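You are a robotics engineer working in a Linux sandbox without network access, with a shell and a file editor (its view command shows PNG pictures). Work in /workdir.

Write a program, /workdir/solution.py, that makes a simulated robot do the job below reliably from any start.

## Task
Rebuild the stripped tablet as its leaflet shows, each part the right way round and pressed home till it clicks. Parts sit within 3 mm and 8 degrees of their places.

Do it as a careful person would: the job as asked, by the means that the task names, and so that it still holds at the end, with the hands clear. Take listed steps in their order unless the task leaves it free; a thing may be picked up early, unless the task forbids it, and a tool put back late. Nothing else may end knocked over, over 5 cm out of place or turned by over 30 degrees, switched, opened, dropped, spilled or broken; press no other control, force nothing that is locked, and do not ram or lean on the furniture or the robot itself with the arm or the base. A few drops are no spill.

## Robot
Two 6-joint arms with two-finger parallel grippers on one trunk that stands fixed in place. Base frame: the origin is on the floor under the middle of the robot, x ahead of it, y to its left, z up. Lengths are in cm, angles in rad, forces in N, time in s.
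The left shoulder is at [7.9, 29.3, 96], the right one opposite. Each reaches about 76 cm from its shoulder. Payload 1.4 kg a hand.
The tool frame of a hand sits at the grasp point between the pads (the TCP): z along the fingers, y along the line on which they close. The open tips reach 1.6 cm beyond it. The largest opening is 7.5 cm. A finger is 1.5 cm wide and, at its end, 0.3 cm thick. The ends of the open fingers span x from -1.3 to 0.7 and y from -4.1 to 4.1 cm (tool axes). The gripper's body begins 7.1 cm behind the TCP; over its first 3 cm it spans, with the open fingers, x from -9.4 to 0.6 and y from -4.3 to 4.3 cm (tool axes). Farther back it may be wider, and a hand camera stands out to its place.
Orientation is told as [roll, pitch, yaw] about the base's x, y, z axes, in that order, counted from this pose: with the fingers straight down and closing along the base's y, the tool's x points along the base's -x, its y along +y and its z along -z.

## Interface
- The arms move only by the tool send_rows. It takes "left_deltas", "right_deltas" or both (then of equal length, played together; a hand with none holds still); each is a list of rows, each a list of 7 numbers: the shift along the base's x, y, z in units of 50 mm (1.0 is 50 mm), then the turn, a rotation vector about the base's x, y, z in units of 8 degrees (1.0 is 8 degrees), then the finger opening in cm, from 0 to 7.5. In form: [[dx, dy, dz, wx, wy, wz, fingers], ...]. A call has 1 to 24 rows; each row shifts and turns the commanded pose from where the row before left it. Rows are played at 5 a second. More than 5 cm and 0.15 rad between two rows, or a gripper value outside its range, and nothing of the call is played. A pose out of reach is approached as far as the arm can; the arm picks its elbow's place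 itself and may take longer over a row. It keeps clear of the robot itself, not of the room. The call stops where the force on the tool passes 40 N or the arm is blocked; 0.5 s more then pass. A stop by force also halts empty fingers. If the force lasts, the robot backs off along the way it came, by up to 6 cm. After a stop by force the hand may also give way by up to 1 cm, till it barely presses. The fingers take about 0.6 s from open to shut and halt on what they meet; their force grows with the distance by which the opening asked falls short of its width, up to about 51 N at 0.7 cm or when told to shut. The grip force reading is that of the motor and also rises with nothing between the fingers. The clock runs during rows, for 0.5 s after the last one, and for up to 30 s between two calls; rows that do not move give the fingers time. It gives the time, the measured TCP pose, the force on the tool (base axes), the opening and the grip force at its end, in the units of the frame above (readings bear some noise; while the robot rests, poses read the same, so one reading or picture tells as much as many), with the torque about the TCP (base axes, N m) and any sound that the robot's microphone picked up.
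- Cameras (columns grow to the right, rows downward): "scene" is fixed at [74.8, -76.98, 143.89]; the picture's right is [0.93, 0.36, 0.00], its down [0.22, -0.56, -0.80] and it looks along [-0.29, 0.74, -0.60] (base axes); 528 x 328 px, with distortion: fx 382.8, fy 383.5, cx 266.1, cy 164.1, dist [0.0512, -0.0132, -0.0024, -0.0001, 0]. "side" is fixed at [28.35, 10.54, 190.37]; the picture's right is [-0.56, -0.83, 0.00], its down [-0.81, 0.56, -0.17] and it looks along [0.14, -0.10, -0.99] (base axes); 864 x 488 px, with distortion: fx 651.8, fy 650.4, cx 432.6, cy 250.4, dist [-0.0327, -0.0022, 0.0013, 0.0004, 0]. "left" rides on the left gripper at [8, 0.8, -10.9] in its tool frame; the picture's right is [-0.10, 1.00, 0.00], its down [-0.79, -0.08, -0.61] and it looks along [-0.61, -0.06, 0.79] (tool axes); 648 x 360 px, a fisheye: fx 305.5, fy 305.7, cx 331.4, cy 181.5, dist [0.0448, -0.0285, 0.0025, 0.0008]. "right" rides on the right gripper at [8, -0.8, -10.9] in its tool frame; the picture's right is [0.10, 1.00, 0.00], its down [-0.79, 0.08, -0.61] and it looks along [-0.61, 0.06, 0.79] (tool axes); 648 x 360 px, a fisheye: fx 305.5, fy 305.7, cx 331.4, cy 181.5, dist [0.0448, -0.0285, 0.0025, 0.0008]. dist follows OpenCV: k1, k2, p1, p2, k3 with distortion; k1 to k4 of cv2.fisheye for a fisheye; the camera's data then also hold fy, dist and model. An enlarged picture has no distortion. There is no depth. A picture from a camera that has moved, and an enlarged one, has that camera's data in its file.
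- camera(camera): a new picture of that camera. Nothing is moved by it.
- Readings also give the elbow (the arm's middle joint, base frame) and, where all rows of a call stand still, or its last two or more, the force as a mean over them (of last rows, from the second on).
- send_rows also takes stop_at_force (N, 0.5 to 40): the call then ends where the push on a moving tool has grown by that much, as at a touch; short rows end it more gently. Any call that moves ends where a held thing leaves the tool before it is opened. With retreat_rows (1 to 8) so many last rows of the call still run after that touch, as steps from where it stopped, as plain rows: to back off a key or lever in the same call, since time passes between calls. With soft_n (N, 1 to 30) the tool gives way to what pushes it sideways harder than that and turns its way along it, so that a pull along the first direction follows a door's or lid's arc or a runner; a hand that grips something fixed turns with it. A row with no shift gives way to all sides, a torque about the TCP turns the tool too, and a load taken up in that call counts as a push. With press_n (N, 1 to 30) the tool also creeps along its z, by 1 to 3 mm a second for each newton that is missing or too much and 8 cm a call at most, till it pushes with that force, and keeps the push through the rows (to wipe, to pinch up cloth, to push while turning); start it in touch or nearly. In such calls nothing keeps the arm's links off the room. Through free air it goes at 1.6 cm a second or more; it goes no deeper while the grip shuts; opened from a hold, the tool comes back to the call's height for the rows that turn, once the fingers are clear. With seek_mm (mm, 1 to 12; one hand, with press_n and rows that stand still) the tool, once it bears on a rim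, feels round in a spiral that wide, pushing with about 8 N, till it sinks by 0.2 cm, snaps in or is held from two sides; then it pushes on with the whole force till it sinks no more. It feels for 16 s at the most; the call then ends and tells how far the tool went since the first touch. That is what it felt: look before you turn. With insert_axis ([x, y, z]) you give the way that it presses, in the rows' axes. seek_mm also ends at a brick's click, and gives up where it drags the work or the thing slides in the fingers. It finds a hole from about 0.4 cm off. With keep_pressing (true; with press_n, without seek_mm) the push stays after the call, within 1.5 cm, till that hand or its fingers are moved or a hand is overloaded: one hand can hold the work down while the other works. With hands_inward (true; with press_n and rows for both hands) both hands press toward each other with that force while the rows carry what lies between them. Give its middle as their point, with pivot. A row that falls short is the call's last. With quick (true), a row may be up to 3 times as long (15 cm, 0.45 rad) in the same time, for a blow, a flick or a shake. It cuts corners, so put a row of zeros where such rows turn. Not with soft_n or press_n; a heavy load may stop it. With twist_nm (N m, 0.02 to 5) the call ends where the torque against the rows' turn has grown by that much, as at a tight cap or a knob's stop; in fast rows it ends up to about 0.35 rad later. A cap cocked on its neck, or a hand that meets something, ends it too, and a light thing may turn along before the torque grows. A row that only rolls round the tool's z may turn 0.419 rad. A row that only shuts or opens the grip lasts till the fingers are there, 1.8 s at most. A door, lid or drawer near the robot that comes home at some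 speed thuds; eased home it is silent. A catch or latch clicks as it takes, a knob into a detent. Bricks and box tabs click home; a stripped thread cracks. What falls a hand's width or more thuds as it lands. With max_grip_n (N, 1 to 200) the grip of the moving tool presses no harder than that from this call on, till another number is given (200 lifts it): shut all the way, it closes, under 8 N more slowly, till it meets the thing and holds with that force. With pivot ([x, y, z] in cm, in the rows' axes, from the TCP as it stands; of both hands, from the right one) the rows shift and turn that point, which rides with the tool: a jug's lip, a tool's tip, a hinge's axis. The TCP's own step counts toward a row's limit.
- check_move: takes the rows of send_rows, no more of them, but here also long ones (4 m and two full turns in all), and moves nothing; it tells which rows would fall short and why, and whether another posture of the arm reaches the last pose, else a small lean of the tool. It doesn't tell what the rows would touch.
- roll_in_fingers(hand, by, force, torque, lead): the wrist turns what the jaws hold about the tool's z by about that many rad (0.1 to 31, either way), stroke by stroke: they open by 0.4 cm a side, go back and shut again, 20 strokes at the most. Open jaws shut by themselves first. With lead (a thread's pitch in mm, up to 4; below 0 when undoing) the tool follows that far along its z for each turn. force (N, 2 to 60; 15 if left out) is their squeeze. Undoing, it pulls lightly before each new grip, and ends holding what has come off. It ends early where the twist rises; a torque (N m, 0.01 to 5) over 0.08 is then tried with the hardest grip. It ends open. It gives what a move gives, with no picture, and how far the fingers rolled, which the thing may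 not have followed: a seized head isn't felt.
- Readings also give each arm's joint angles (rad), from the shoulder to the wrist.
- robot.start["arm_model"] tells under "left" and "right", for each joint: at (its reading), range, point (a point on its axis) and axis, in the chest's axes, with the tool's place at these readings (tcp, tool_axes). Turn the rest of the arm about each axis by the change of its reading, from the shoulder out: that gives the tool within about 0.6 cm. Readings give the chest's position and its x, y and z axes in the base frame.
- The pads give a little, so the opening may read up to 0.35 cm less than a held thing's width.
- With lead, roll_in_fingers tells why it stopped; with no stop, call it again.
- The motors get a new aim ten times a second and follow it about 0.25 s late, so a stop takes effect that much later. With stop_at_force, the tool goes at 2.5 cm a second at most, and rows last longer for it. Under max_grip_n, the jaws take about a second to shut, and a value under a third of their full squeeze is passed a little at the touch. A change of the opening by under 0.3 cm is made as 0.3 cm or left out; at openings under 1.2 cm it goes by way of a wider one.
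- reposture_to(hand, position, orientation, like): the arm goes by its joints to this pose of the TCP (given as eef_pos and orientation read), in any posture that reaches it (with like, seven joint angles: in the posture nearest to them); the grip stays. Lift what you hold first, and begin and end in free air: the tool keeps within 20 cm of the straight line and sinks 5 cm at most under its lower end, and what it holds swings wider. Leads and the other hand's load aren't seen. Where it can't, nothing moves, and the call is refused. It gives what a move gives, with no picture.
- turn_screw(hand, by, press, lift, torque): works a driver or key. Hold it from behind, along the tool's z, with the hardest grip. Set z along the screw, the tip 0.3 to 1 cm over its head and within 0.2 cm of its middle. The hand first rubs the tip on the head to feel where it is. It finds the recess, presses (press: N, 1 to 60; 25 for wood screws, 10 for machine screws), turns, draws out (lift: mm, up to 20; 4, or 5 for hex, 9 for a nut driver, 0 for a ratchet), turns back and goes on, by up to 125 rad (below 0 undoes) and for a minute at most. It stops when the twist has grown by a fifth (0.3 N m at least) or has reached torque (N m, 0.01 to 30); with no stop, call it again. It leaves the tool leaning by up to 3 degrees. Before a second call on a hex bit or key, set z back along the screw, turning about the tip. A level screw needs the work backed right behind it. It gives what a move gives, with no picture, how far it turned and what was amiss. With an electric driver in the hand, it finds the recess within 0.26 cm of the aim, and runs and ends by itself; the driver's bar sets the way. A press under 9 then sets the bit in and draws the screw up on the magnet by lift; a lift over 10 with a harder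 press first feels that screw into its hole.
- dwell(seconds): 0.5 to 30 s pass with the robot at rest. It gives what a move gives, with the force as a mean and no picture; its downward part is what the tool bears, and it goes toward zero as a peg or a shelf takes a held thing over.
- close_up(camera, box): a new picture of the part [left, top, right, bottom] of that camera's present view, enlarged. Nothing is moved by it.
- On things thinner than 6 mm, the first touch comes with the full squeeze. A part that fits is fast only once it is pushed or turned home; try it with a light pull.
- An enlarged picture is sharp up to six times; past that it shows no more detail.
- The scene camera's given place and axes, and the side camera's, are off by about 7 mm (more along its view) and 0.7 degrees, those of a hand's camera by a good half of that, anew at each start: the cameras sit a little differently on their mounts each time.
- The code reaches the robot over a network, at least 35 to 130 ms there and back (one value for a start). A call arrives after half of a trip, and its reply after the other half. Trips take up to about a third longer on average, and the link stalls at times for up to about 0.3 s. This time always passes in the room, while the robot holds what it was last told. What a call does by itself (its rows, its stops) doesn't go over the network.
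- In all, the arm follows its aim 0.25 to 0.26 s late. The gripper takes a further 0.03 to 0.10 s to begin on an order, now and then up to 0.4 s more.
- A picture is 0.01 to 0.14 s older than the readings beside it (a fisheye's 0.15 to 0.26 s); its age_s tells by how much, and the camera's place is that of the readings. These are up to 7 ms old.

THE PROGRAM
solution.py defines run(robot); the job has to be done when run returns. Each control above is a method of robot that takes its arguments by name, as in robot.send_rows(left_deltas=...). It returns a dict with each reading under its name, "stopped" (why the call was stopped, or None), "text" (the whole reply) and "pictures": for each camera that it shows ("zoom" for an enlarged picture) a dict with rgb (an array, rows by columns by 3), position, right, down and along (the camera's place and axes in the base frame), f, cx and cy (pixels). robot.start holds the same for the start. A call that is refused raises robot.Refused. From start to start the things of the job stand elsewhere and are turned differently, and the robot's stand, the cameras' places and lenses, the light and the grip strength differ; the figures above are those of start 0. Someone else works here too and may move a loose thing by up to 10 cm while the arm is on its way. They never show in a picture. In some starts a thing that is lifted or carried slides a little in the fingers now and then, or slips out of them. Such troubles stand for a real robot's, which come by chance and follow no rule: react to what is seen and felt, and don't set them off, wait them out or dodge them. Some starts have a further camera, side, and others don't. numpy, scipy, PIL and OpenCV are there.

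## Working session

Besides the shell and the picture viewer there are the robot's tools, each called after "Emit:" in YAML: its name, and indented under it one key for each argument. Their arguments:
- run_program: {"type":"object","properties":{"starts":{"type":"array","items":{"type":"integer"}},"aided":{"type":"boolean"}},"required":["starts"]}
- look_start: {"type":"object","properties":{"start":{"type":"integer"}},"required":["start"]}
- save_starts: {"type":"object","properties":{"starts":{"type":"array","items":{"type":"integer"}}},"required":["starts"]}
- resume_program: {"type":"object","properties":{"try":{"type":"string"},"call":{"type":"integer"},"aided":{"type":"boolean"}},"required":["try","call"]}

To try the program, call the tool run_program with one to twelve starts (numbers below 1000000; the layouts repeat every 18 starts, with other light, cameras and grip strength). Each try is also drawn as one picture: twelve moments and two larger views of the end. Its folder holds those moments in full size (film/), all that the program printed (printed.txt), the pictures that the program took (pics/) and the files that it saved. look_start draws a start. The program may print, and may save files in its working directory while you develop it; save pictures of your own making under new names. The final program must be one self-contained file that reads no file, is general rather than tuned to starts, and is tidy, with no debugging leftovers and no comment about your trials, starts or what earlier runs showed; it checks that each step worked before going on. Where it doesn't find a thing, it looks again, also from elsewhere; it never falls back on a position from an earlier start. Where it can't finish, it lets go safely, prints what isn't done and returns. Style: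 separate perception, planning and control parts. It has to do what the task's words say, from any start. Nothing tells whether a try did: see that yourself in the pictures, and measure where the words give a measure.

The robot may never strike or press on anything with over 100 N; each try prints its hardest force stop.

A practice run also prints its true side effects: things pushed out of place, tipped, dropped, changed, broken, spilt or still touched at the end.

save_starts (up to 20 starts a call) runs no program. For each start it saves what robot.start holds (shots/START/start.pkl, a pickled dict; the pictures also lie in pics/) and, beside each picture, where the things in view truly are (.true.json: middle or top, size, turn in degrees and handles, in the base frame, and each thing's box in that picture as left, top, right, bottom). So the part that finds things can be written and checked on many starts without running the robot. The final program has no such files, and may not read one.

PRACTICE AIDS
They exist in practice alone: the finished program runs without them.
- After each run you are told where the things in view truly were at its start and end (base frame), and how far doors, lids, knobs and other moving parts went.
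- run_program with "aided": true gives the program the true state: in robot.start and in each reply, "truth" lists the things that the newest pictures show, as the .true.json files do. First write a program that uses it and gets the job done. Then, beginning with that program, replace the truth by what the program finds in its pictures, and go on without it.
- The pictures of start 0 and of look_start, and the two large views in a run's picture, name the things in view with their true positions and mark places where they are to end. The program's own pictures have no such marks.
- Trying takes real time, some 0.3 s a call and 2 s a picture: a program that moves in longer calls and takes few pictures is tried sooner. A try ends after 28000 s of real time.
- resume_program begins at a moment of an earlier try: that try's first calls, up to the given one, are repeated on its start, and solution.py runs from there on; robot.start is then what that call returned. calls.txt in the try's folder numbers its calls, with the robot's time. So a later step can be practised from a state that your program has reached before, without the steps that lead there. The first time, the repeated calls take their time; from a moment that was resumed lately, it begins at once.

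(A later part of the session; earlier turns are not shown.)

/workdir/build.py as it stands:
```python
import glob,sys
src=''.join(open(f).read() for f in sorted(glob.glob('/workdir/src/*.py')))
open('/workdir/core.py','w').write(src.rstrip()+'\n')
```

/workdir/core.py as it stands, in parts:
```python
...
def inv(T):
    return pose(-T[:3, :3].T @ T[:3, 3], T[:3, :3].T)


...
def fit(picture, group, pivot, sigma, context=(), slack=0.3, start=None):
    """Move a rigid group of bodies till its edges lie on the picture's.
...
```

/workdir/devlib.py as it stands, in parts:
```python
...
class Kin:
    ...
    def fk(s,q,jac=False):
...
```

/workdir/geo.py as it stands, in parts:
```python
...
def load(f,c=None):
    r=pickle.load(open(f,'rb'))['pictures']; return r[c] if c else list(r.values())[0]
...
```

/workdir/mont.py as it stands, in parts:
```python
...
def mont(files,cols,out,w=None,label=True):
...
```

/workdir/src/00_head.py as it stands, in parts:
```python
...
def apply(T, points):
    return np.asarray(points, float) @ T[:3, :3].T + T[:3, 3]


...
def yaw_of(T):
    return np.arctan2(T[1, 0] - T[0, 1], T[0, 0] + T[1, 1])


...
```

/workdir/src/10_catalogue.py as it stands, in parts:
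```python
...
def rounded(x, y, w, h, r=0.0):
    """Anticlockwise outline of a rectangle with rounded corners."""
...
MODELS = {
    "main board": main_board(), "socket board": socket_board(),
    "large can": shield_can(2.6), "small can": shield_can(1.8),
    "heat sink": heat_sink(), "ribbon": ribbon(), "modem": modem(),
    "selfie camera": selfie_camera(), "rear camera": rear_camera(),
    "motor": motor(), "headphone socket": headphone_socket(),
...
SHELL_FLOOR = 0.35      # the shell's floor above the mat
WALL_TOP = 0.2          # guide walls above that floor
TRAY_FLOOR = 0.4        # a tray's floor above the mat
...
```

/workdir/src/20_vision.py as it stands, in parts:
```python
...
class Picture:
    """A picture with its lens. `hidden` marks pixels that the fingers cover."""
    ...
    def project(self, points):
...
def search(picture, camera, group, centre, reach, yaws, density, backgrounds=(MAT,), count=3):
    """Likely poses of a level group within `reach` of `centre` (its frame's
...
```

```bash
cd /workdir && cat solution.py t1.py t2.py mont.py cal2.py; ls runs/* | head -120; head -c 2500 alltrue.txt
```

```text
import sys; sys.path.insert(0,'/workdir')
from devlib import *
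def run(robot):
    st=robot.start; P=st['pictures']
    A=Arm(robot,'right'); B=Arm(robot,'left')
    A.goto([22,-58,100],yawR(0)); B.goto([22,62,100],yawR(0),hold=2)
    side=robot.camera(camera='side'); save(side,'side'); S=side['pictures']['side']
    for n,X in dict(shL=[37,13,75],shR=[37,2,75],shC=[37,7,75],trR1=[31,-21,75.5],trR2=[32,-31,75.5],trR3=[46,-27,75.5],trL=[26,40,75.5],cov=[48,40,75],cov2=[48,30,75],bat=[54.2,4.8,74.8]).items():
        zoom_at(robot,'side',S,X,(70,40),'s_'+n)
    for n,X in dict(tr=[32,-28,75.5],tr3=[46,-27,75.5],sh=[37,7,75],cov=[48,35,75]).items():
        zoom_at(robot,'scene',P['scene'],X,(44,27),'c_'+n)
    def view(arm,p,yaw,name,boxes,pitch=0):
        arm.goto(p,rot_of([0,np.radians(pitch),np.radians(yaw)]),hold=3)
        r=robot.camera(camera=arm.side); save(r,name)
        for i,b in enumerate(boxes): save(robot.close_up(camera=arm.side,box=b),f'{name}_{i}')
    B3=[[200,10,460,200],[270,60,390,160]]
    view(A,[30,-32,84],8,'h_a',B3); view(A,[29,-20,82],8,'h_b',B3); view(A,[37,-20,82],8,'h_c',B3); view(A,[37,-31,82],8,'h_d',B3); view(A,[48,-31,83],8,'h_e',B3)
    view(A,[30,-25,80],8,'h_f',B3,pitch=-35)
    for k,(x,y) in enumerate([(34,0),(41,0),(41,7),(34,7)]): view(A,[x,y,80],0,f'h_sh{k}',B3)
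    view(A,[38,4,87],0,'h_shhi',B3); view(A,[38,4,86],50,'h_shy',B3)
    view(A,[33,4,79],0,'h_shp',B3,pitch=-35)
    A.goto([30,-20,95],yawR(0))
    for k,(x,y) in enumerate([(34,14),(41,14)]): view(B,[x,y,80],0,f'h_shl{k}',B3)
    view(B,[38,10,86],-50,'h_shy2',B3)
    view(B,[30,20,90],0,'h_x',[])
    view(B,[29,44,82],0,'h_g',B3); view(B,[29,36,82],0,'h_h',B3); view(B,[25,40,80],0,'h_i',B3,pitch=-35)
    view(B,[35,36,90],0,'h_x',[]);view(B,[48,36,88],0,'h_cov',B3)
    # finger shape
    A.goto([45,0,92],yawR(0),w=2.0)
    view(B,[35,14,100],-60,'f_a',[])
    r=robot.camera(camera='left')['pictures']['left']; zoom_at(robot,'left',r,A.meas()[0],(50,50),'f_a0')
    zoom_at(robot,'scene',P['scene'],A.meas()[0],(30,20),'f_s')
    print('done')
from vt import *
D='runs/006_start10/'
W=flat(38.5,7.99,74.55,-np.pi/2); g=[(MODELS['shell'],np.eye(4))]; ims=[]
for n in 'h_sh0 h_sh1 h_sh2 h_sh3 h_shhi h_shy h_shp h_shl0 h_shl1 h_shy2'.split():
    pic=loadpic(D+n+'_0_zoom.png'.replace('_zoom.png','.pkl')); t=time.time()
    s,f=acquire(pic,g,W)
    E=W@inv(f.pose)@inv(pic.told); tip=apply(pic.told,[0,0,14])
    print(n,'%.2f %.2f %d'%(s,f.score,f.count),f.spread.round(4),'tip err',(apply(E,tip)-tip).round(2),np.degrees(rotvec(E)).round(2),'%.2fs'%(time.time()-t))
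    ims.append(overlay(pic,[(g[0][0],f.pose)]))
mont([ims[i] for i in(0,1,4,5,6,8)],3,'v/a.png')
from vt import *
D='runs/006_start10/'
W=flat(38.5,7.99,74.55,-np.pi/2); g=[(MODELS['shell'],np.eye(4))]
patches=[(Model([b for b in MODELS['shell'].blocks if b.z0==b.z1==0]),np.eye(4))]
def section(pic,T,o,e1,e2,half=(.4,.35),ppc=600):
    u=np.arange(-half[0],half[0],1/ppc); v=-np.arange(-half[1],half[1],1/ppc)
    P=np.array(o)+u[None,:,None]*np.array(e1,float)+v[:,None,None]*np.array(e2,float)
    im=sample(pic.rgb,pic.project(apply(T,P)),cv2.INTER_CUBIC); im=np.clip(im*1.7,0,255).astype(np.uint8)
    for x in np.arange(-2,2,.1):
        i=int(round((x+half[0])*ppc)); j=int(round((half[1]-x)*ppc)); k=2 if abs(x)<1e-6 else 8
        if 0<=i<im.shape[1]: im[::k,i]=(255,0,255)
        if 0<=j<im.shape[0]: im[j,::k]=(255,0,255)
    return im
if __name__=='__main__':
    p0=loadpic(D+'h_shp_0.pkl'); s,f=acquire(p0,g,W); p=loadpic(D+'h_shp_1.pkl')
    f=fit(p0,patches,f.pose,(1,1,1,.1,.1,.1),slack=.1); T=f.pose; print(f.score,f.spread)
    ims=[section(p,T,(9.2-1.05,-6.8,0),(1,0,0),(0,0,1)),section(p,T,(9.2+1.05,-6.8,0),(1,0,0),(0,0,1)),section(p,T,(8.4+.7,-1.65,0),(1,0,0),(0,0,1)),
     section(p,T,(11.7,-2.6,0),(1,0,0),(0,0,1),(.6,.6),350),section(p,T,(9,-8,0),(1,0,0),(0,0,1),(.6,.6),350),section(p,T,(9,-8,0),(1,0,0),(0,1,0),(.6,.6),350)]
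    mont(ims,3,'v/a.png')
import sys
from PIL import Image, ImageDraw
def mont(files,cols,out,w=None,label=True):
    ims=[Image.open(f).convert('RGB') if isinstance(f,str) else Image.fromarray(f) for f in files]
    if w: ims=[i.resize((w,int(i.height*w/i.width)),Image.LANCZOS) for i in ims]
    W=max(i.width for i in ims); H=max(i.height for i in ims); rows=(len(ims)+cols-1)//cols
    M=Image.new('RGB',(W*cols,H*rows))
    for k,i in enumerate(ims):
        if label and isinstance(files[k],str): ImageDraw.Draw(i).text((3,3),files[k].split('/')[-1],fill=(255,0,255))
        M.paste(i,((k%cols)*W,(k//cols)*H))
    M.save(out)
if __name__=='__main__':
    mont(sys.argv[4:],int(sys.argv[1]),sys.argv[3],int(sys.argv[2]) or None)
from cal1 import *
off=[(142.5,144),(136,147),(144.5,142),(141.5,141),(139,142),(138.5,149),(165,142),(164.5,141),(137,143),(162,140),(136.5,146),(159.5,140),(161,142),(165,145),(163.5,144),(150.5,152)]
fs='trR1 trR2 trR1 trR1 trR1 trR3 trL trL trR2 trL trR2 trL trL trL trL bat'.split()
P={f:load(D+f's_{f}.pkl') for f in set(fs)|{'shC','shL','shR','cov','cov2'}}
obs=[]
for (k,t),o,f in zip(T.items(),off,fs):
    a=np.radians(t['yaw']); u,v=(o[0]-150)/25,(150-o[1])/25
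    X=np.array([t['centre'][0]+u*np.cos(a)-v*np.sin(a),t['centre'][1]+u*np.sin(a)+v*np.cos(a),t['foot_top_z'][1]])
    obs.append((f,project(P[f],X)[0],np.r_[t['centre'][:2],t['foot_top_z'][1]]))
def corr(p,x):
    p=dict(p); R=Rot.from_rotvec(x[3:]).as_matrix(); p['position']=p['position']+x[:3]
    for k in('right','down','along'): p[k]=R@p[k]
    return p
res=lambda x:np.r_[np.concatenate([project(corr(P[f],x),X)[0]-u for f,u,X in obs]),x[:3]/1,x[3:]/.012]
x=least_squares(res,np.zeros(6)).x
PC={f:corr(p,x) for f,p in P.items()}
if __name__=='__main__':
    print(x,np.std(res(x)))
    def g(i,half,ppc):
        t=list(T.values())[i]; im=rect(PC[fs[i]],t['centre'],t['yaw'],t['foot_top_z'][1],half,ppc)
        for xx in np.arange(-6,6,.5):
            u=int(round((xx+half[0])*ppc-.5))
            if 0<=u<im.shape[1]: im[::(4 if xx%1==0 else 10),u]=(255,0,255)
            v=int(round((half[1]-xx)*ppc-.5))
            if 0<=v<im.shape[0]: im[v,::(4 if xx%1==0 else 10)]=(255,0,255)
        return im
    M=np.zeros((1200,1900,3),np.uint8)
    def put(im,x,y): M[y:y+im.shape[0],x:x+im.shape[1]]=im
    put(g(0,(5,2.5),100),0,0); put(g(15,(3,4.5),100),1000,0); put(g(5,(1,6),100),1700,0)
    put(g(1,(2.5,1),100),0,500); put(g(4,(3,1.5),100),0,700); put(g(8,(1.5,2),100),700,500)
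    put(g(2,(1.5,1.5),100),600,900);put(g(3,(1.5,1.5),100),900,900); put(g(11,(1.5,1),100),0,1000); put(g(9,(1,1),100),300,1000); put(g(10,(1,1),100),500,500)
    put(g(6,(1,1.5),100),1200,900); put(g(7,(1,1.5),100),1400,900)
    Image.fromarray(M).save('v/a.png')
    c=[38.3,7.9]
    im=rect(PC['cov'],[46.5,38.5],-88,75.4,(14,10),50); Image.fromarray(np.hstack([grid(im,(14,10),50),np.vstack([g(13,(1.5,2),100),np.zeros((600,300,3),np.uint8)])])).save('v/b.png')
runs/002_start10:
calls.txt
cover.png
film
film.png
leaf.png
leaf_a.png
leaf_b.png
leaf_c.png
leaf_d.png
pics
printed.txt
solution.py
tab.png
trayL.png
trayR.png

runs/004_start10:
c1.pkl
c1_right.png
c2.pkl
c2_right.png
calls.txt
film
film.png
pics
printed.txt
solution.py
z1.pkl
z1_zoom.png
z2.pkl
z2_zoom.png
z3.pkl
z3_zoom.png

runs/005_start10:
calls.txt
film
film.png
log.pkl
pics
printed.txt
solution.py

runs/005_start3:
calls.txt
film
film.png
log.pkl
pics
printed.txt
solution.py

runs/006_start10:
c_cov.pkl
c_cov_zoom.png
c_sh.pkl
c_sh_zoom.png
c_tr.pkl
c_tr3.pkl
c_tr3_zoom.png
c_tr_zoom.png
calls.txt
f_a.pkl
f_a0.pkl
f_a0_zoom.png
f_a_left.png
f_s.pkl
f_s_zoom.png
film
film.png
h_a.pkl
h_a_0.pkl
h_a_0_zoom.png
h_a_1.pkl
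h_a_1_zoom.png
h_a_right.png
h_b.pkl
h_b_0.pkl
h_b_0_zoom.png
h_b_1.pkl
h_b_1_zoom.png
h_b_right.png
h_c.pkl
h_c_0.pkl
h_c_0_zoom.png
h_c_1.pkl
h_c_1_zoom.png
h_c_right.png
h_cov.pkl
h_cov_0.pkl
h_cov_0_zoom.png
h_cov_1.pkl
h_cov_1_zoom.png
h_cov_left.png
h_d.pkl
h_d_0.pkl
h_d_0_zoom.png
h_d_1.pkl
h_d_1_zoom.png
h_d_right.png
h_e.pkl
h_e_0.pkl
h_e_0_zoom.png
h_e_1.pkl
h_e_1_zoom.png
h_e_right.png
h_f.pkl
h_f_0.pkl
h_f_0_zoom.png
h_f_1.pkl
h_f_1_zoom.png
h_f_right.png
h_g.pkl
h_g_0.pkl
h_g_0_zoom.png
h_g_1.pkl
h_g_1_zoom.png
h_g_left.png
h_h.pkl
===== 0 ['scene', 'right', 'left', 'side'] [35.49, 17.5, 95.25] [26.36, -45.76, 98.35] [-0.01, -0.01, 96.01]
   antenna [44.8, 35.6, 75.7] [2.8, 1.0, 0.6] -80.0 0 {'foot_top_z': [75.4, 75.9]}
   antenna [50.2, 38.1, 75.7] [2.8, 1.0, 0.6] -80.0 0 {'foot_top_z': [75.4, 75.9]}
   copper heat sink [47.1, -17.8, 75.5] [5.6, 2.2, 0.3] -104.0 0 {'foot_top_z': [75.4, 75.7]}
   headphone socket [43.8, 40.7, 75.7] [1.6, 1.0, 0.6] -80.0 0 {'foot_top_z': [75.4, 76.0]}
   large shield can [50.0, -6.2, 75.5] [2.6, 2.2, 0.3] -104.0 0 {'foot_top_z': [75.4, 75.7]}
   modem [45.4, -24.4, 75.6] [2.2, 3.0, 0.4] -104.0 0 {'foot_top_z': [75.4, 75.8]}
   rear camera [42.3, 49.1, 75.8] [1.4, 1.9, 0.7] -80.0 0 {'foot_top_z': [75.4, 76.1]}
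   selfie camera [43.1, 45.0, 75.7] [1.1, 1.6, 0.6] -80.0 0 {'foot_top_z': [75.4, 75.9]}
   small shield can [48.7, -11.3, 75.5] [1.8, 2.2, 0.3] -104.0 0 {'foot_top_z': [75.4, 75.7]}
   tablet battery [63.9, -22.6, 75.7] [5.6, 8.4, 0.7] 30.0 0 {'foot_top_z': [75.4, 76.1]}
   tablet main board [55.5, -11.2, 75.6] [9.2, 4.0, 0.3] -104.0 0 {'foot_top_z': [75.4, 75.7]}
   tablet ribbon [61.9, -27.9, 75.6] [1.4, 10.7, 0.4] -106.0 0 {'foot_top_z': [75.4, 75.8]}
   tablet socket board [53.0, -20.7, 75.7] [4.4, 1.6, 0.6] -104.0 0 {'foot_top_z': [75.4, 76.0]}
   tablet speaker [48.3, 48.3, 75.8] [2.0, 3.6, 0.7] -80.0 0 {'foot_top_z': [75.4, 76.1]}
   tablet speaker [49.2, 43.4, 75.8] [2.0, 3.6, 0.7] -80.0 0 {'foot_top_z': [75.4, 76.1]}
   vibration motor [51.6, -26.3, 75.6] [1.3, 1.3, 0.5] -104.0 0 {'foot_top_z': [75.4, 75.9]}
===== 1 ['scene', 'right', 'left', 'side'] [35.77, 47.93, 95.37] [31.96, -23.39, 98.1] [-0.01, -0.0, 96.0]
   antenna [26.3, 35.7, 75.7] [2.8, 1.0, 0.6] -94.0 0 {'foot_top_z': [75.4, 75.9]}
   antenna [32.1, 36.8, 75.7] [2.8, 1.0, 0.6] -94.0 0 {'foot_top_z': [75.4, 75.9]}
   copper heat sink [28.6, -23.6, 75.5] [5.6, 2.2, 0.3] -90.0 0 {'foot_top_z': [75.4, 75.7]}
   headphone socket [26.7, 40.8, 75.7] [1.6, 1.0, 0.6] -94.0 0 {'foot_top_z': [75.4, 76.0]}
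   large shield can [28.6, -11.7, 75.5] [2.6, 2.2, 0.3] -90.0 0 {'foot_top_z': [75.4, 75.7]}
   modem [28.6, -30.5, 75.6] [2.2, 3.0, 0.4] -90.0 0 {'foot_top_z': [75.4, 75.8]}
   rear camera [27.3, 49.4, 75.8] [1.4, 1.9, 0.7] -94.0 0 {'foot_top_z': [75.4, 76.1]}
   selfie camera [27.0, 45.2, 75.7] [1.1, 1.6, 0.6] -94.0 0 {'foot_top_z': [75.4, 75.9]}
   small shield can [28.6, -16.9, 75.5] [1.8, 2.2, 0.3] -90.0 0 {'foot_top_z': [75.4, 75.7]}
   tablet battery [28.5, 7.6, 74.9] [5.6, 8.
```

View /workdir/start0/pics/000_side.png

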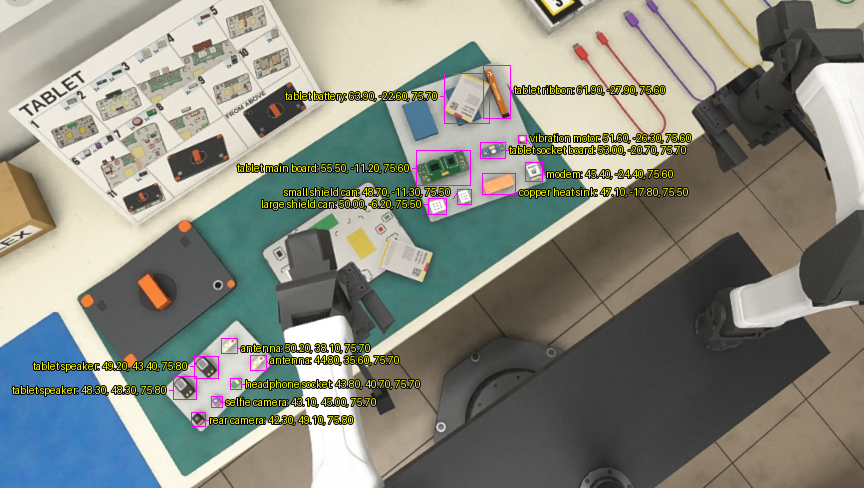

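```bash
cd /workdir && python mont.py 3 500 v/a.png runs/006_start10/h_a_0_zoom.png runs/006_start10/h_c_0_zoom.png runs/006_start10/h_f_0_zoom.png runs/006_start10/h_shp_0_zoom.png runs/004_start10/z2_zoom.png runs/004_start10/z3_zoom.png; cat shots/0/pics/*side.true.json | head -c 1200
```

```text
{"time_s": 0.0, "things": [{"name": "tablet main board", "centre": [55.5, -11.2, 75.6], "size": [9.2, 4.0, 0.3], "yaw": -104.0, "tilt": 0, "foot_top_z": [75.4, 75.7], "box": [416, 150, 470, 185]}, {"name": "tablet socket board", "centre": [53.0, -20.7, 75.7], "size": [4.4, 1.6, 0.6], "yaw": -104.0, "tilt": 0, "foot_top_z": [75.4, 76.0], "box": [480, 142, 505, 158]}, {"name": "large shield can", "centre": [50.0, -6.2, 75.5], "size": [2.6, 2.2, 0.3], "yaw": -104.0, "tilt": 0, "foot_top_z": [75.4, 75.7], "box": [428, 198, 446, 214]}, {"name": "small shield can", "centre": [48.7, -11.3, 75.5], "size": [1.8, 2.2, 0.3], "yaw": -104.0, "tilt": 0, "foot_top_z": [75.4, 75.7], "box": [457, 189, 471, 204]}, {"name": "copper heat sink", "centre": [47.1, -17.8, 75.5], "size": [5.6, 2.2, 0.3], "yaw": -104.0, "tilt": 0, "foot_top_z": [75.4, 75.7], "box": [482, 173, 515, 194]}, {"name": "tablet ribbon", "centre": [61.9, -27.9, 75.6], "size": [1.4, 10.7, 0.4], "yaw": -106.0, "tilt": 0, "foot_top_z": [75.4, 75.8], "box": [483, 65, 510, 118]}, {"name": "rear camera", "centre": [42.3, 49.1, 75.8], "size": [1.4, 1.9, 0.7], "yaw": -80.0, "tilt": 0, "foot_top_z": [75.4, 76.1], "box": [191, 412, 205, 426]
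```

View /workdir/v/a.png

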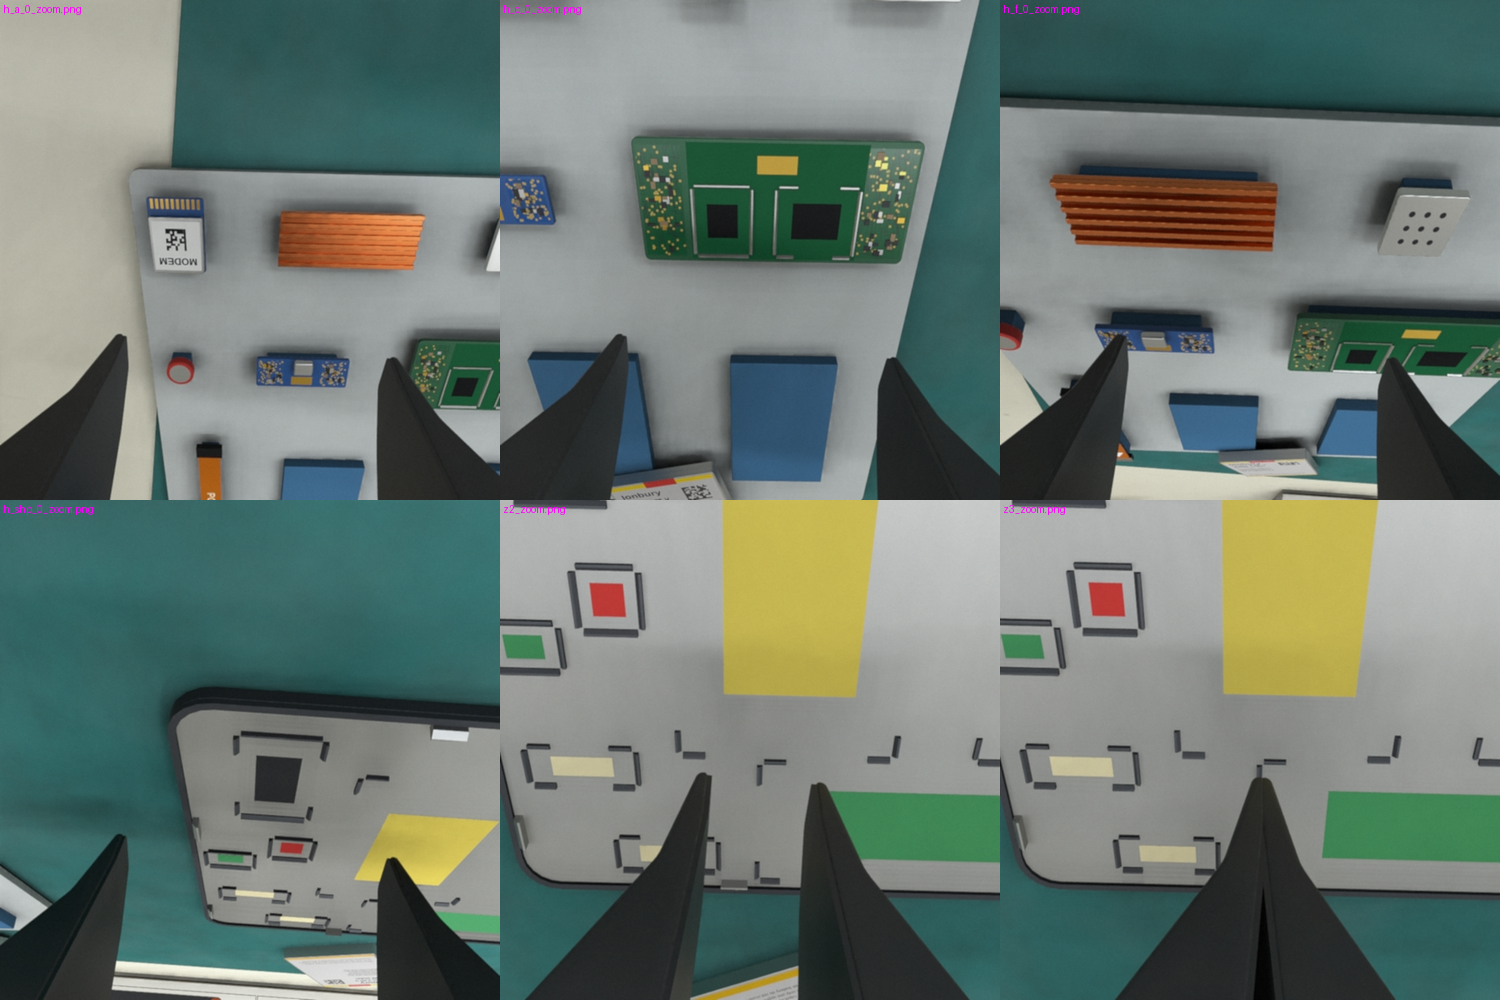

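```bash
cd /workdir && sed -i 's/^WALL_TOP = 0.2 /WALL_TOP = 0.13/' src/10_catalogue.py && python build.py && cat > t3.py <<'E'
from vt import *
import json,sys
out={}
ims=[]
for s in range(18):
    st=pickle.load(open(f'shots/{s}/start.pkl','rb')); t=time.time()
    res={}
    best={}
    for cam in ('side','scene'):
        pic=Picture(st['pictures'][cam]); im=None
        for name,z,c,yaws in (('shell',74.55,(45,5),np.radians(np.arange(-130,-50,5))),('cover',74.2,(45,35),np.radians(np.arange(-180,180,5)))):
            g=[(MODELS[name],np.eye(4))]
            cands=search(pic,pic.told,g,np.r_[c,z],30,yaws,1.5,count=2)
            for sc,T in cands:
                f=fit(pic,g,inv(pic.told)@T,(2,2,.3,.01,.01,.1),slack=1.)
                W=pic.told@f.pose
                if name not in best or sc>best[name][0]: best[name]=(sc,f.score,cam,W)
    print(s,*['%s %.2f %.2f %s (%.1f,%.1f,%.0f)'%(k,v[0],v[1],v[2],v[3][0,3],v[3][1,3],np.degrees(yaw_of(v[3]))) for k,v in best.items()],'%.1fs'%(time.time()-t),flush=True)
    out[s]={k:v[3] for k,v in best.items()}
    pic=Picture(st['pictures']['side']); im=pic.rgb.astype(np.uint8).copy()
    for k,v in best.items():
        o=np.c_[rounded(0,0,24,16),np.zeros(4)]; uv=pic.project(apply(inv(pic.told)@v[3],o)); cv2.polylines(im,[uv.astype(np.int32)],True,(255,0,255),2)
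        cv2.circle(im,tuple(pic.project(apply(inv(pic.told)@v[3],[-9.2,5.6,1])).astype(int)),9,(255,255,0),2)
    ims.append(cv2.resize(im,(430,243),interpolation=cv2.INTER_AREA))
pickle.dump(out,open('layouts.pkl','wb')); mont(ims,4,'v/a.png')
E
python t3.py
```

```text
0 shell 0.82 0.83 scene (53.0,12.2,-90) cover 0.72 0.89 scene (64.8,42.5,95) 1.3s
1 shell 0.74 0.83 side (38.3,7.8,-90) cover 0.76 0.89 side (49.6,34.7,-76) 1.2s
2 shell 0.84 0.84 scene (57.3,0.0,-90) cover 0.70 0.83 scene (75.0,28.3,-88) 1.2s
3 shell 0.78 0.80 side (48.8,-1.6,-90) cover 0.77 0.87 scene (59.2,38.7,-77) 1.2s
4 shell 0.85 0.89 side (53.3,7.9,-90) cover 0.75 0.93 side (68.5,38.4,160) 1.2s
5 shell 0.81 0.88 side (43.0,-1.1,-90) cover 0.71 0.85 scene (54.5,31.0,-76) 1.2s
6 shell 0.82 0.84 side (48.7,2.9,-90) cover 0.72 0.93 scene (60.8,39.1,-20) 1.2s
7 shell 0.91 0.80 scene (43.0,15.2,-91) cover 0.71 0.76 scene (56.5,50.4,107) 1.2s
8 shell 0.84 0.90 side (43.1,3.7,-90) cover 0.74 0.93 scene (57.6,36.9,-161) 1.2s
9 shell 0.80 0.83 side (38.9,2.9,-90) cover 0.68 0.92 side (56.4,36.2,-103) 1.2s
10 shell 0.83 0.91 side (38.9,8.0,-90) cover 0.59 0.77 side (50.1,37.0,-88) 1.2s
11 shell 0.75 0.81 scene (57.0,3.5,-90) cover 0.80 0.91 side (68.8,40.2,-85) 1.3s
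12 shell 0.83 0.92 side (48.3,12.5,-90) cover 0.68 0.71 scene (61.7,43.2,-71) 1.3s
13 shell 0.78 0.77 side (53.5,3.9,-90) cover 0.83 0.95 scene (63.2,37.7,92) 1.3s
14 shell 0.82 0.75 scene (36.4,16.6,-91) cover 0.73 0.81 scene (47.9,45.3,-83) 1.2s
15 shell 0.85 0.83 side (53.8,18.3,-90) cover 0.75 0.94 scene (64.3,51.6,21) 1.2s
16 shell 0.71 0.70 scene (39.6,13.7,-90) cover 0.75 0.82 side (48.0,45.2,-94) 1.2s
17 shell 0.71 0.77 scene (52.2,-0.3,-90) cover 0.85 0.89 side (60.9,27.3,68) 1.2s
```

View /workdir/v/a.png

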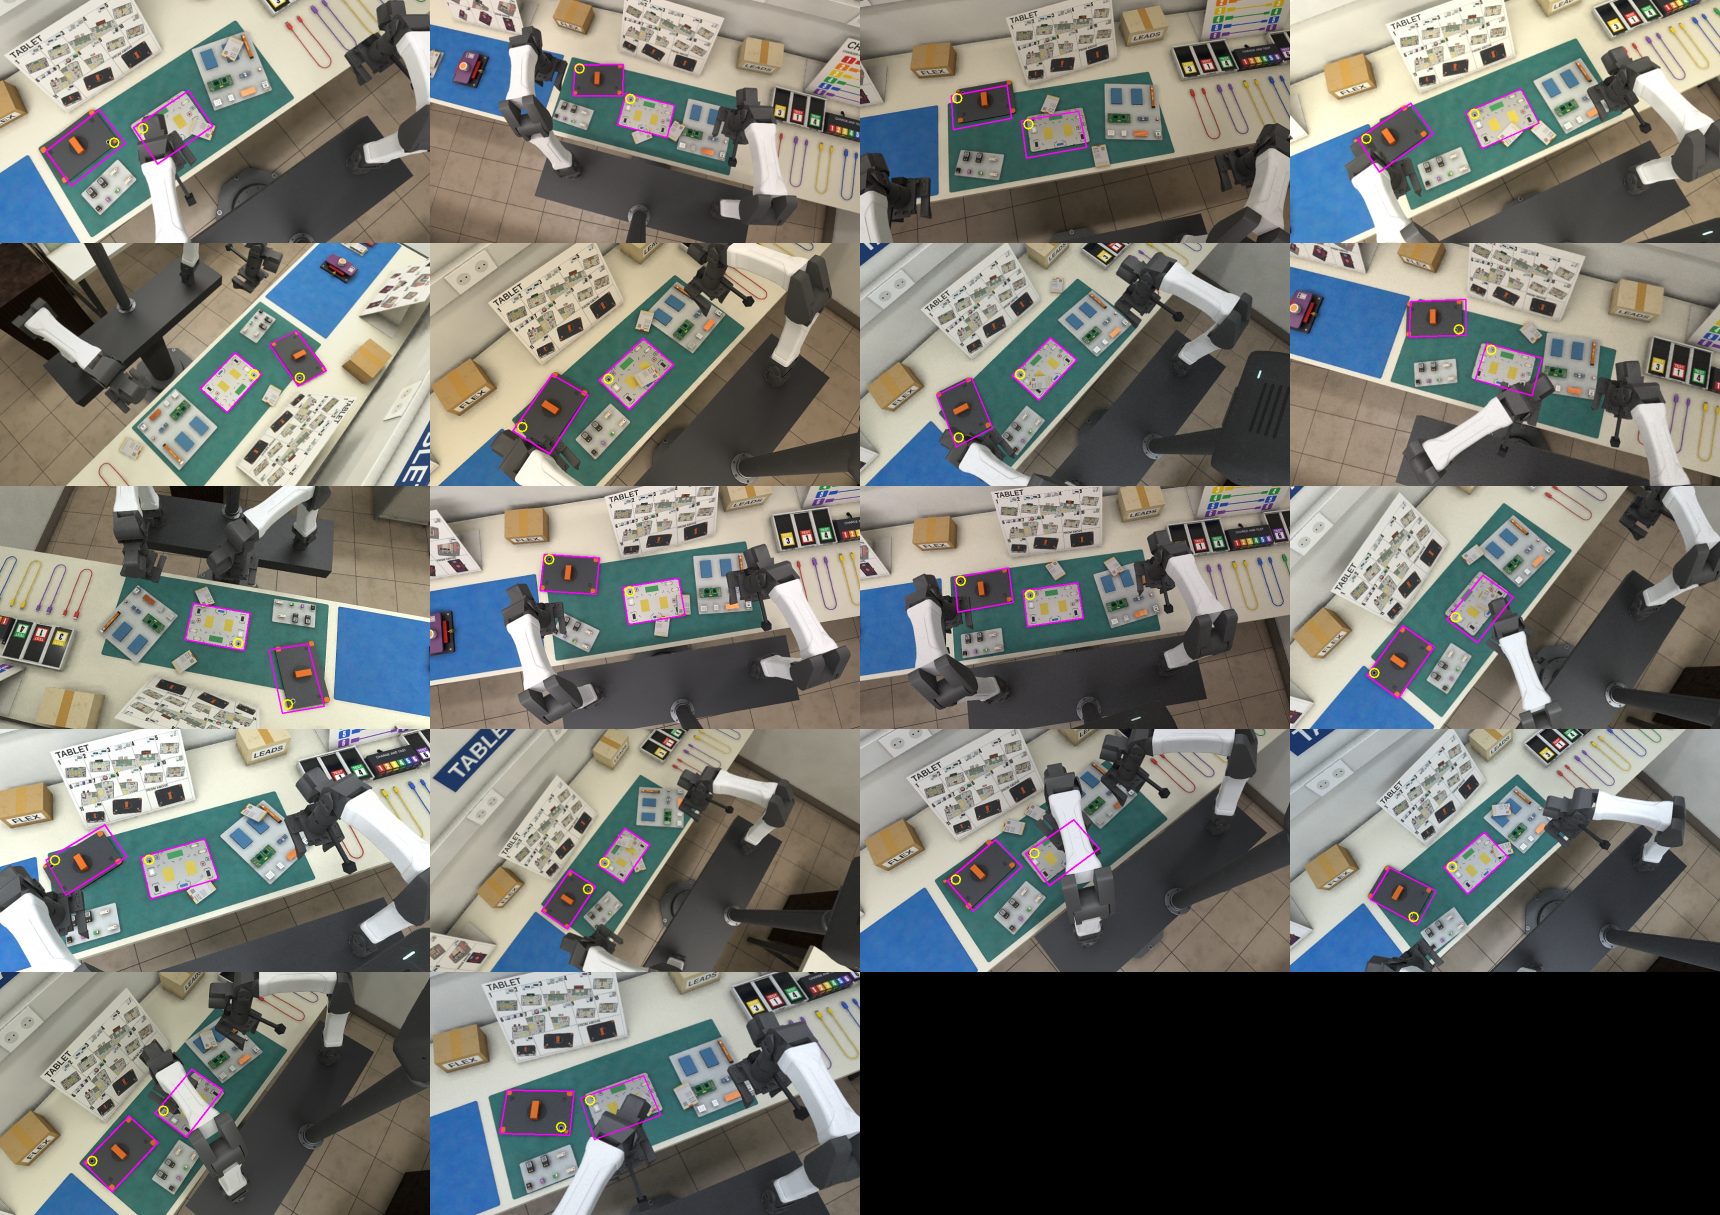

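```bash
cd /workdir && python -c "
import pickle,numpy as np
np.set_printoptions(precision=4,suppress=True,linewidth=150)
from devlib import *
for s in (0,5):
  st=pickle.load(open(f'shots/{s}/start.pkl','rb'))
  for side in ('left','right'):
    K=Kin(st,side); p,R,J=K.fk(np.zeros(6),True)
    print(side,K.rng.T)
    Rr=K.C.copy(); t=K.c.copy()
    for i in range(6):
        print(i,Rr@K.pt[i]+t,Rr@K.ax[i]); Ri=Rot.from_rotvec(K.ax[i]*(0-K.q0[i])).as_matrix(); t=t+Rr@(K.pt[i]-Ri@K.pt[i]); Rr=Rr@Ri
    print(p,R.T.ravel())
    if s: break
print(st.keys()); print(st['arm_model'].keys(), st['arm_model']['left'].keys())
"
```

```text
left [[-2.5831 -1.5359  0.0349 -1.5359  0.0349 -2.0595]
 [ 3.0194  2.0595  3.0543  1.5359  3.1067  2.0595]]
0 [ 5.996  29.9888 91.92  ] [ 0.  0. -1.]
1 [ 7.9986 29.9907 96.01  ] [0.0003 1.     0.    ]
2 [  7.9992  29.9829 122.4096] [0.0003 1.     0.    ]
3 [  2.0039  29.9869 146.9095] [0.0003 1.     0.    ]
4 [ -1.9403  29.994  154.3096] [-1.      0.0003 -0.    ]
5 [  2.001   26.4722 154.3098] [ 0.0002  1.     -0.0001]
[  6.4026  13.3689 154.3074] [ 1.     -0.0002  0.     -0.      0.0001  1.     -0.0002 -1.      0.0001]
right [[-2.5831 -1.5359  0.0349 -1.5359  0.0349 -2.0595]
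 [ 3.0194  2.0595  3.0543  1.5359  3.1067  2.0595]]
0 [  5.984  -30.0112  91.92  ] [0. 0. 1.]
1 [  7.9812 -30.0139  96.01  ] [0.0002 1.     0.    ]
2 [  7.9864 -30.0118 122.407 ] [ 0.0002  1.     -0.    ]
3 [  1.9897 -30.0075 146.9017] [ 0.0002  1.     -0.    ]
4 [ -1.9664 -30.0094 154.2947] [ 1.     -0.0002  0.    ]
5 [  1.9873 -26.4829 154.2935] [0.0002 1.     0.    ]
[  6.3837 -13.3836 154.2922] [ 1.     -0.0002  0.      0.      0.     -1.      0.0002  1.      0.    ]
left [[-2.5831 -1.5359  0.0349 -1.5359  0.0349 -2.0595]
 [ 3.0194  2.0595  3.0543  1.5359  3.1067  2.0595]]
0 [ 5.996  29.9988 91.91  ] [ 0.  0. -1.]
1 [ 7.9994 29.9946 96.    ] [0.0001 1.     0.    ]
2 [  7.9952  29.9998 122.4019] [0.0001 1.     0.    ]
3 [  2.004   29.9972 146.91  ] [ 0.0001  1.     -0.    ]
4 [ -1.9407  30.0042 154.3106] [-1.      0.0001  0.0001]
5 [  2.0019  26.4798 154.3047] [0.0001 1.     0.0001]
[  6.4077  13.3802 154.3001] [ 1.     -0.0001 -0.      0.     -0.      1.     -0.0001 -1.     -0.    ]
dict_keys(['stopped', 'text', 'clock', 'left_eef_pos', 'left_orientation', 'left_ft_force', 'left_wrist_torque', 'left_width', 'left_grip_force', 'left_joint angles', 'left_elbow', 'right_eef_pos', 'right_orientation', 'right_ft_force', 'right_wrist_torque', 'right_width', 'right_grip_force', 'right_joint angles', 'right_elbow', 'chest position', 'chest axes', 'pictures', 'arm_model'])
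dict_keys(['left', 'right']) dict_keys(['at', 'range', 'point', 'axis', 'slides', 'tcp', 'tool_axes'])
```

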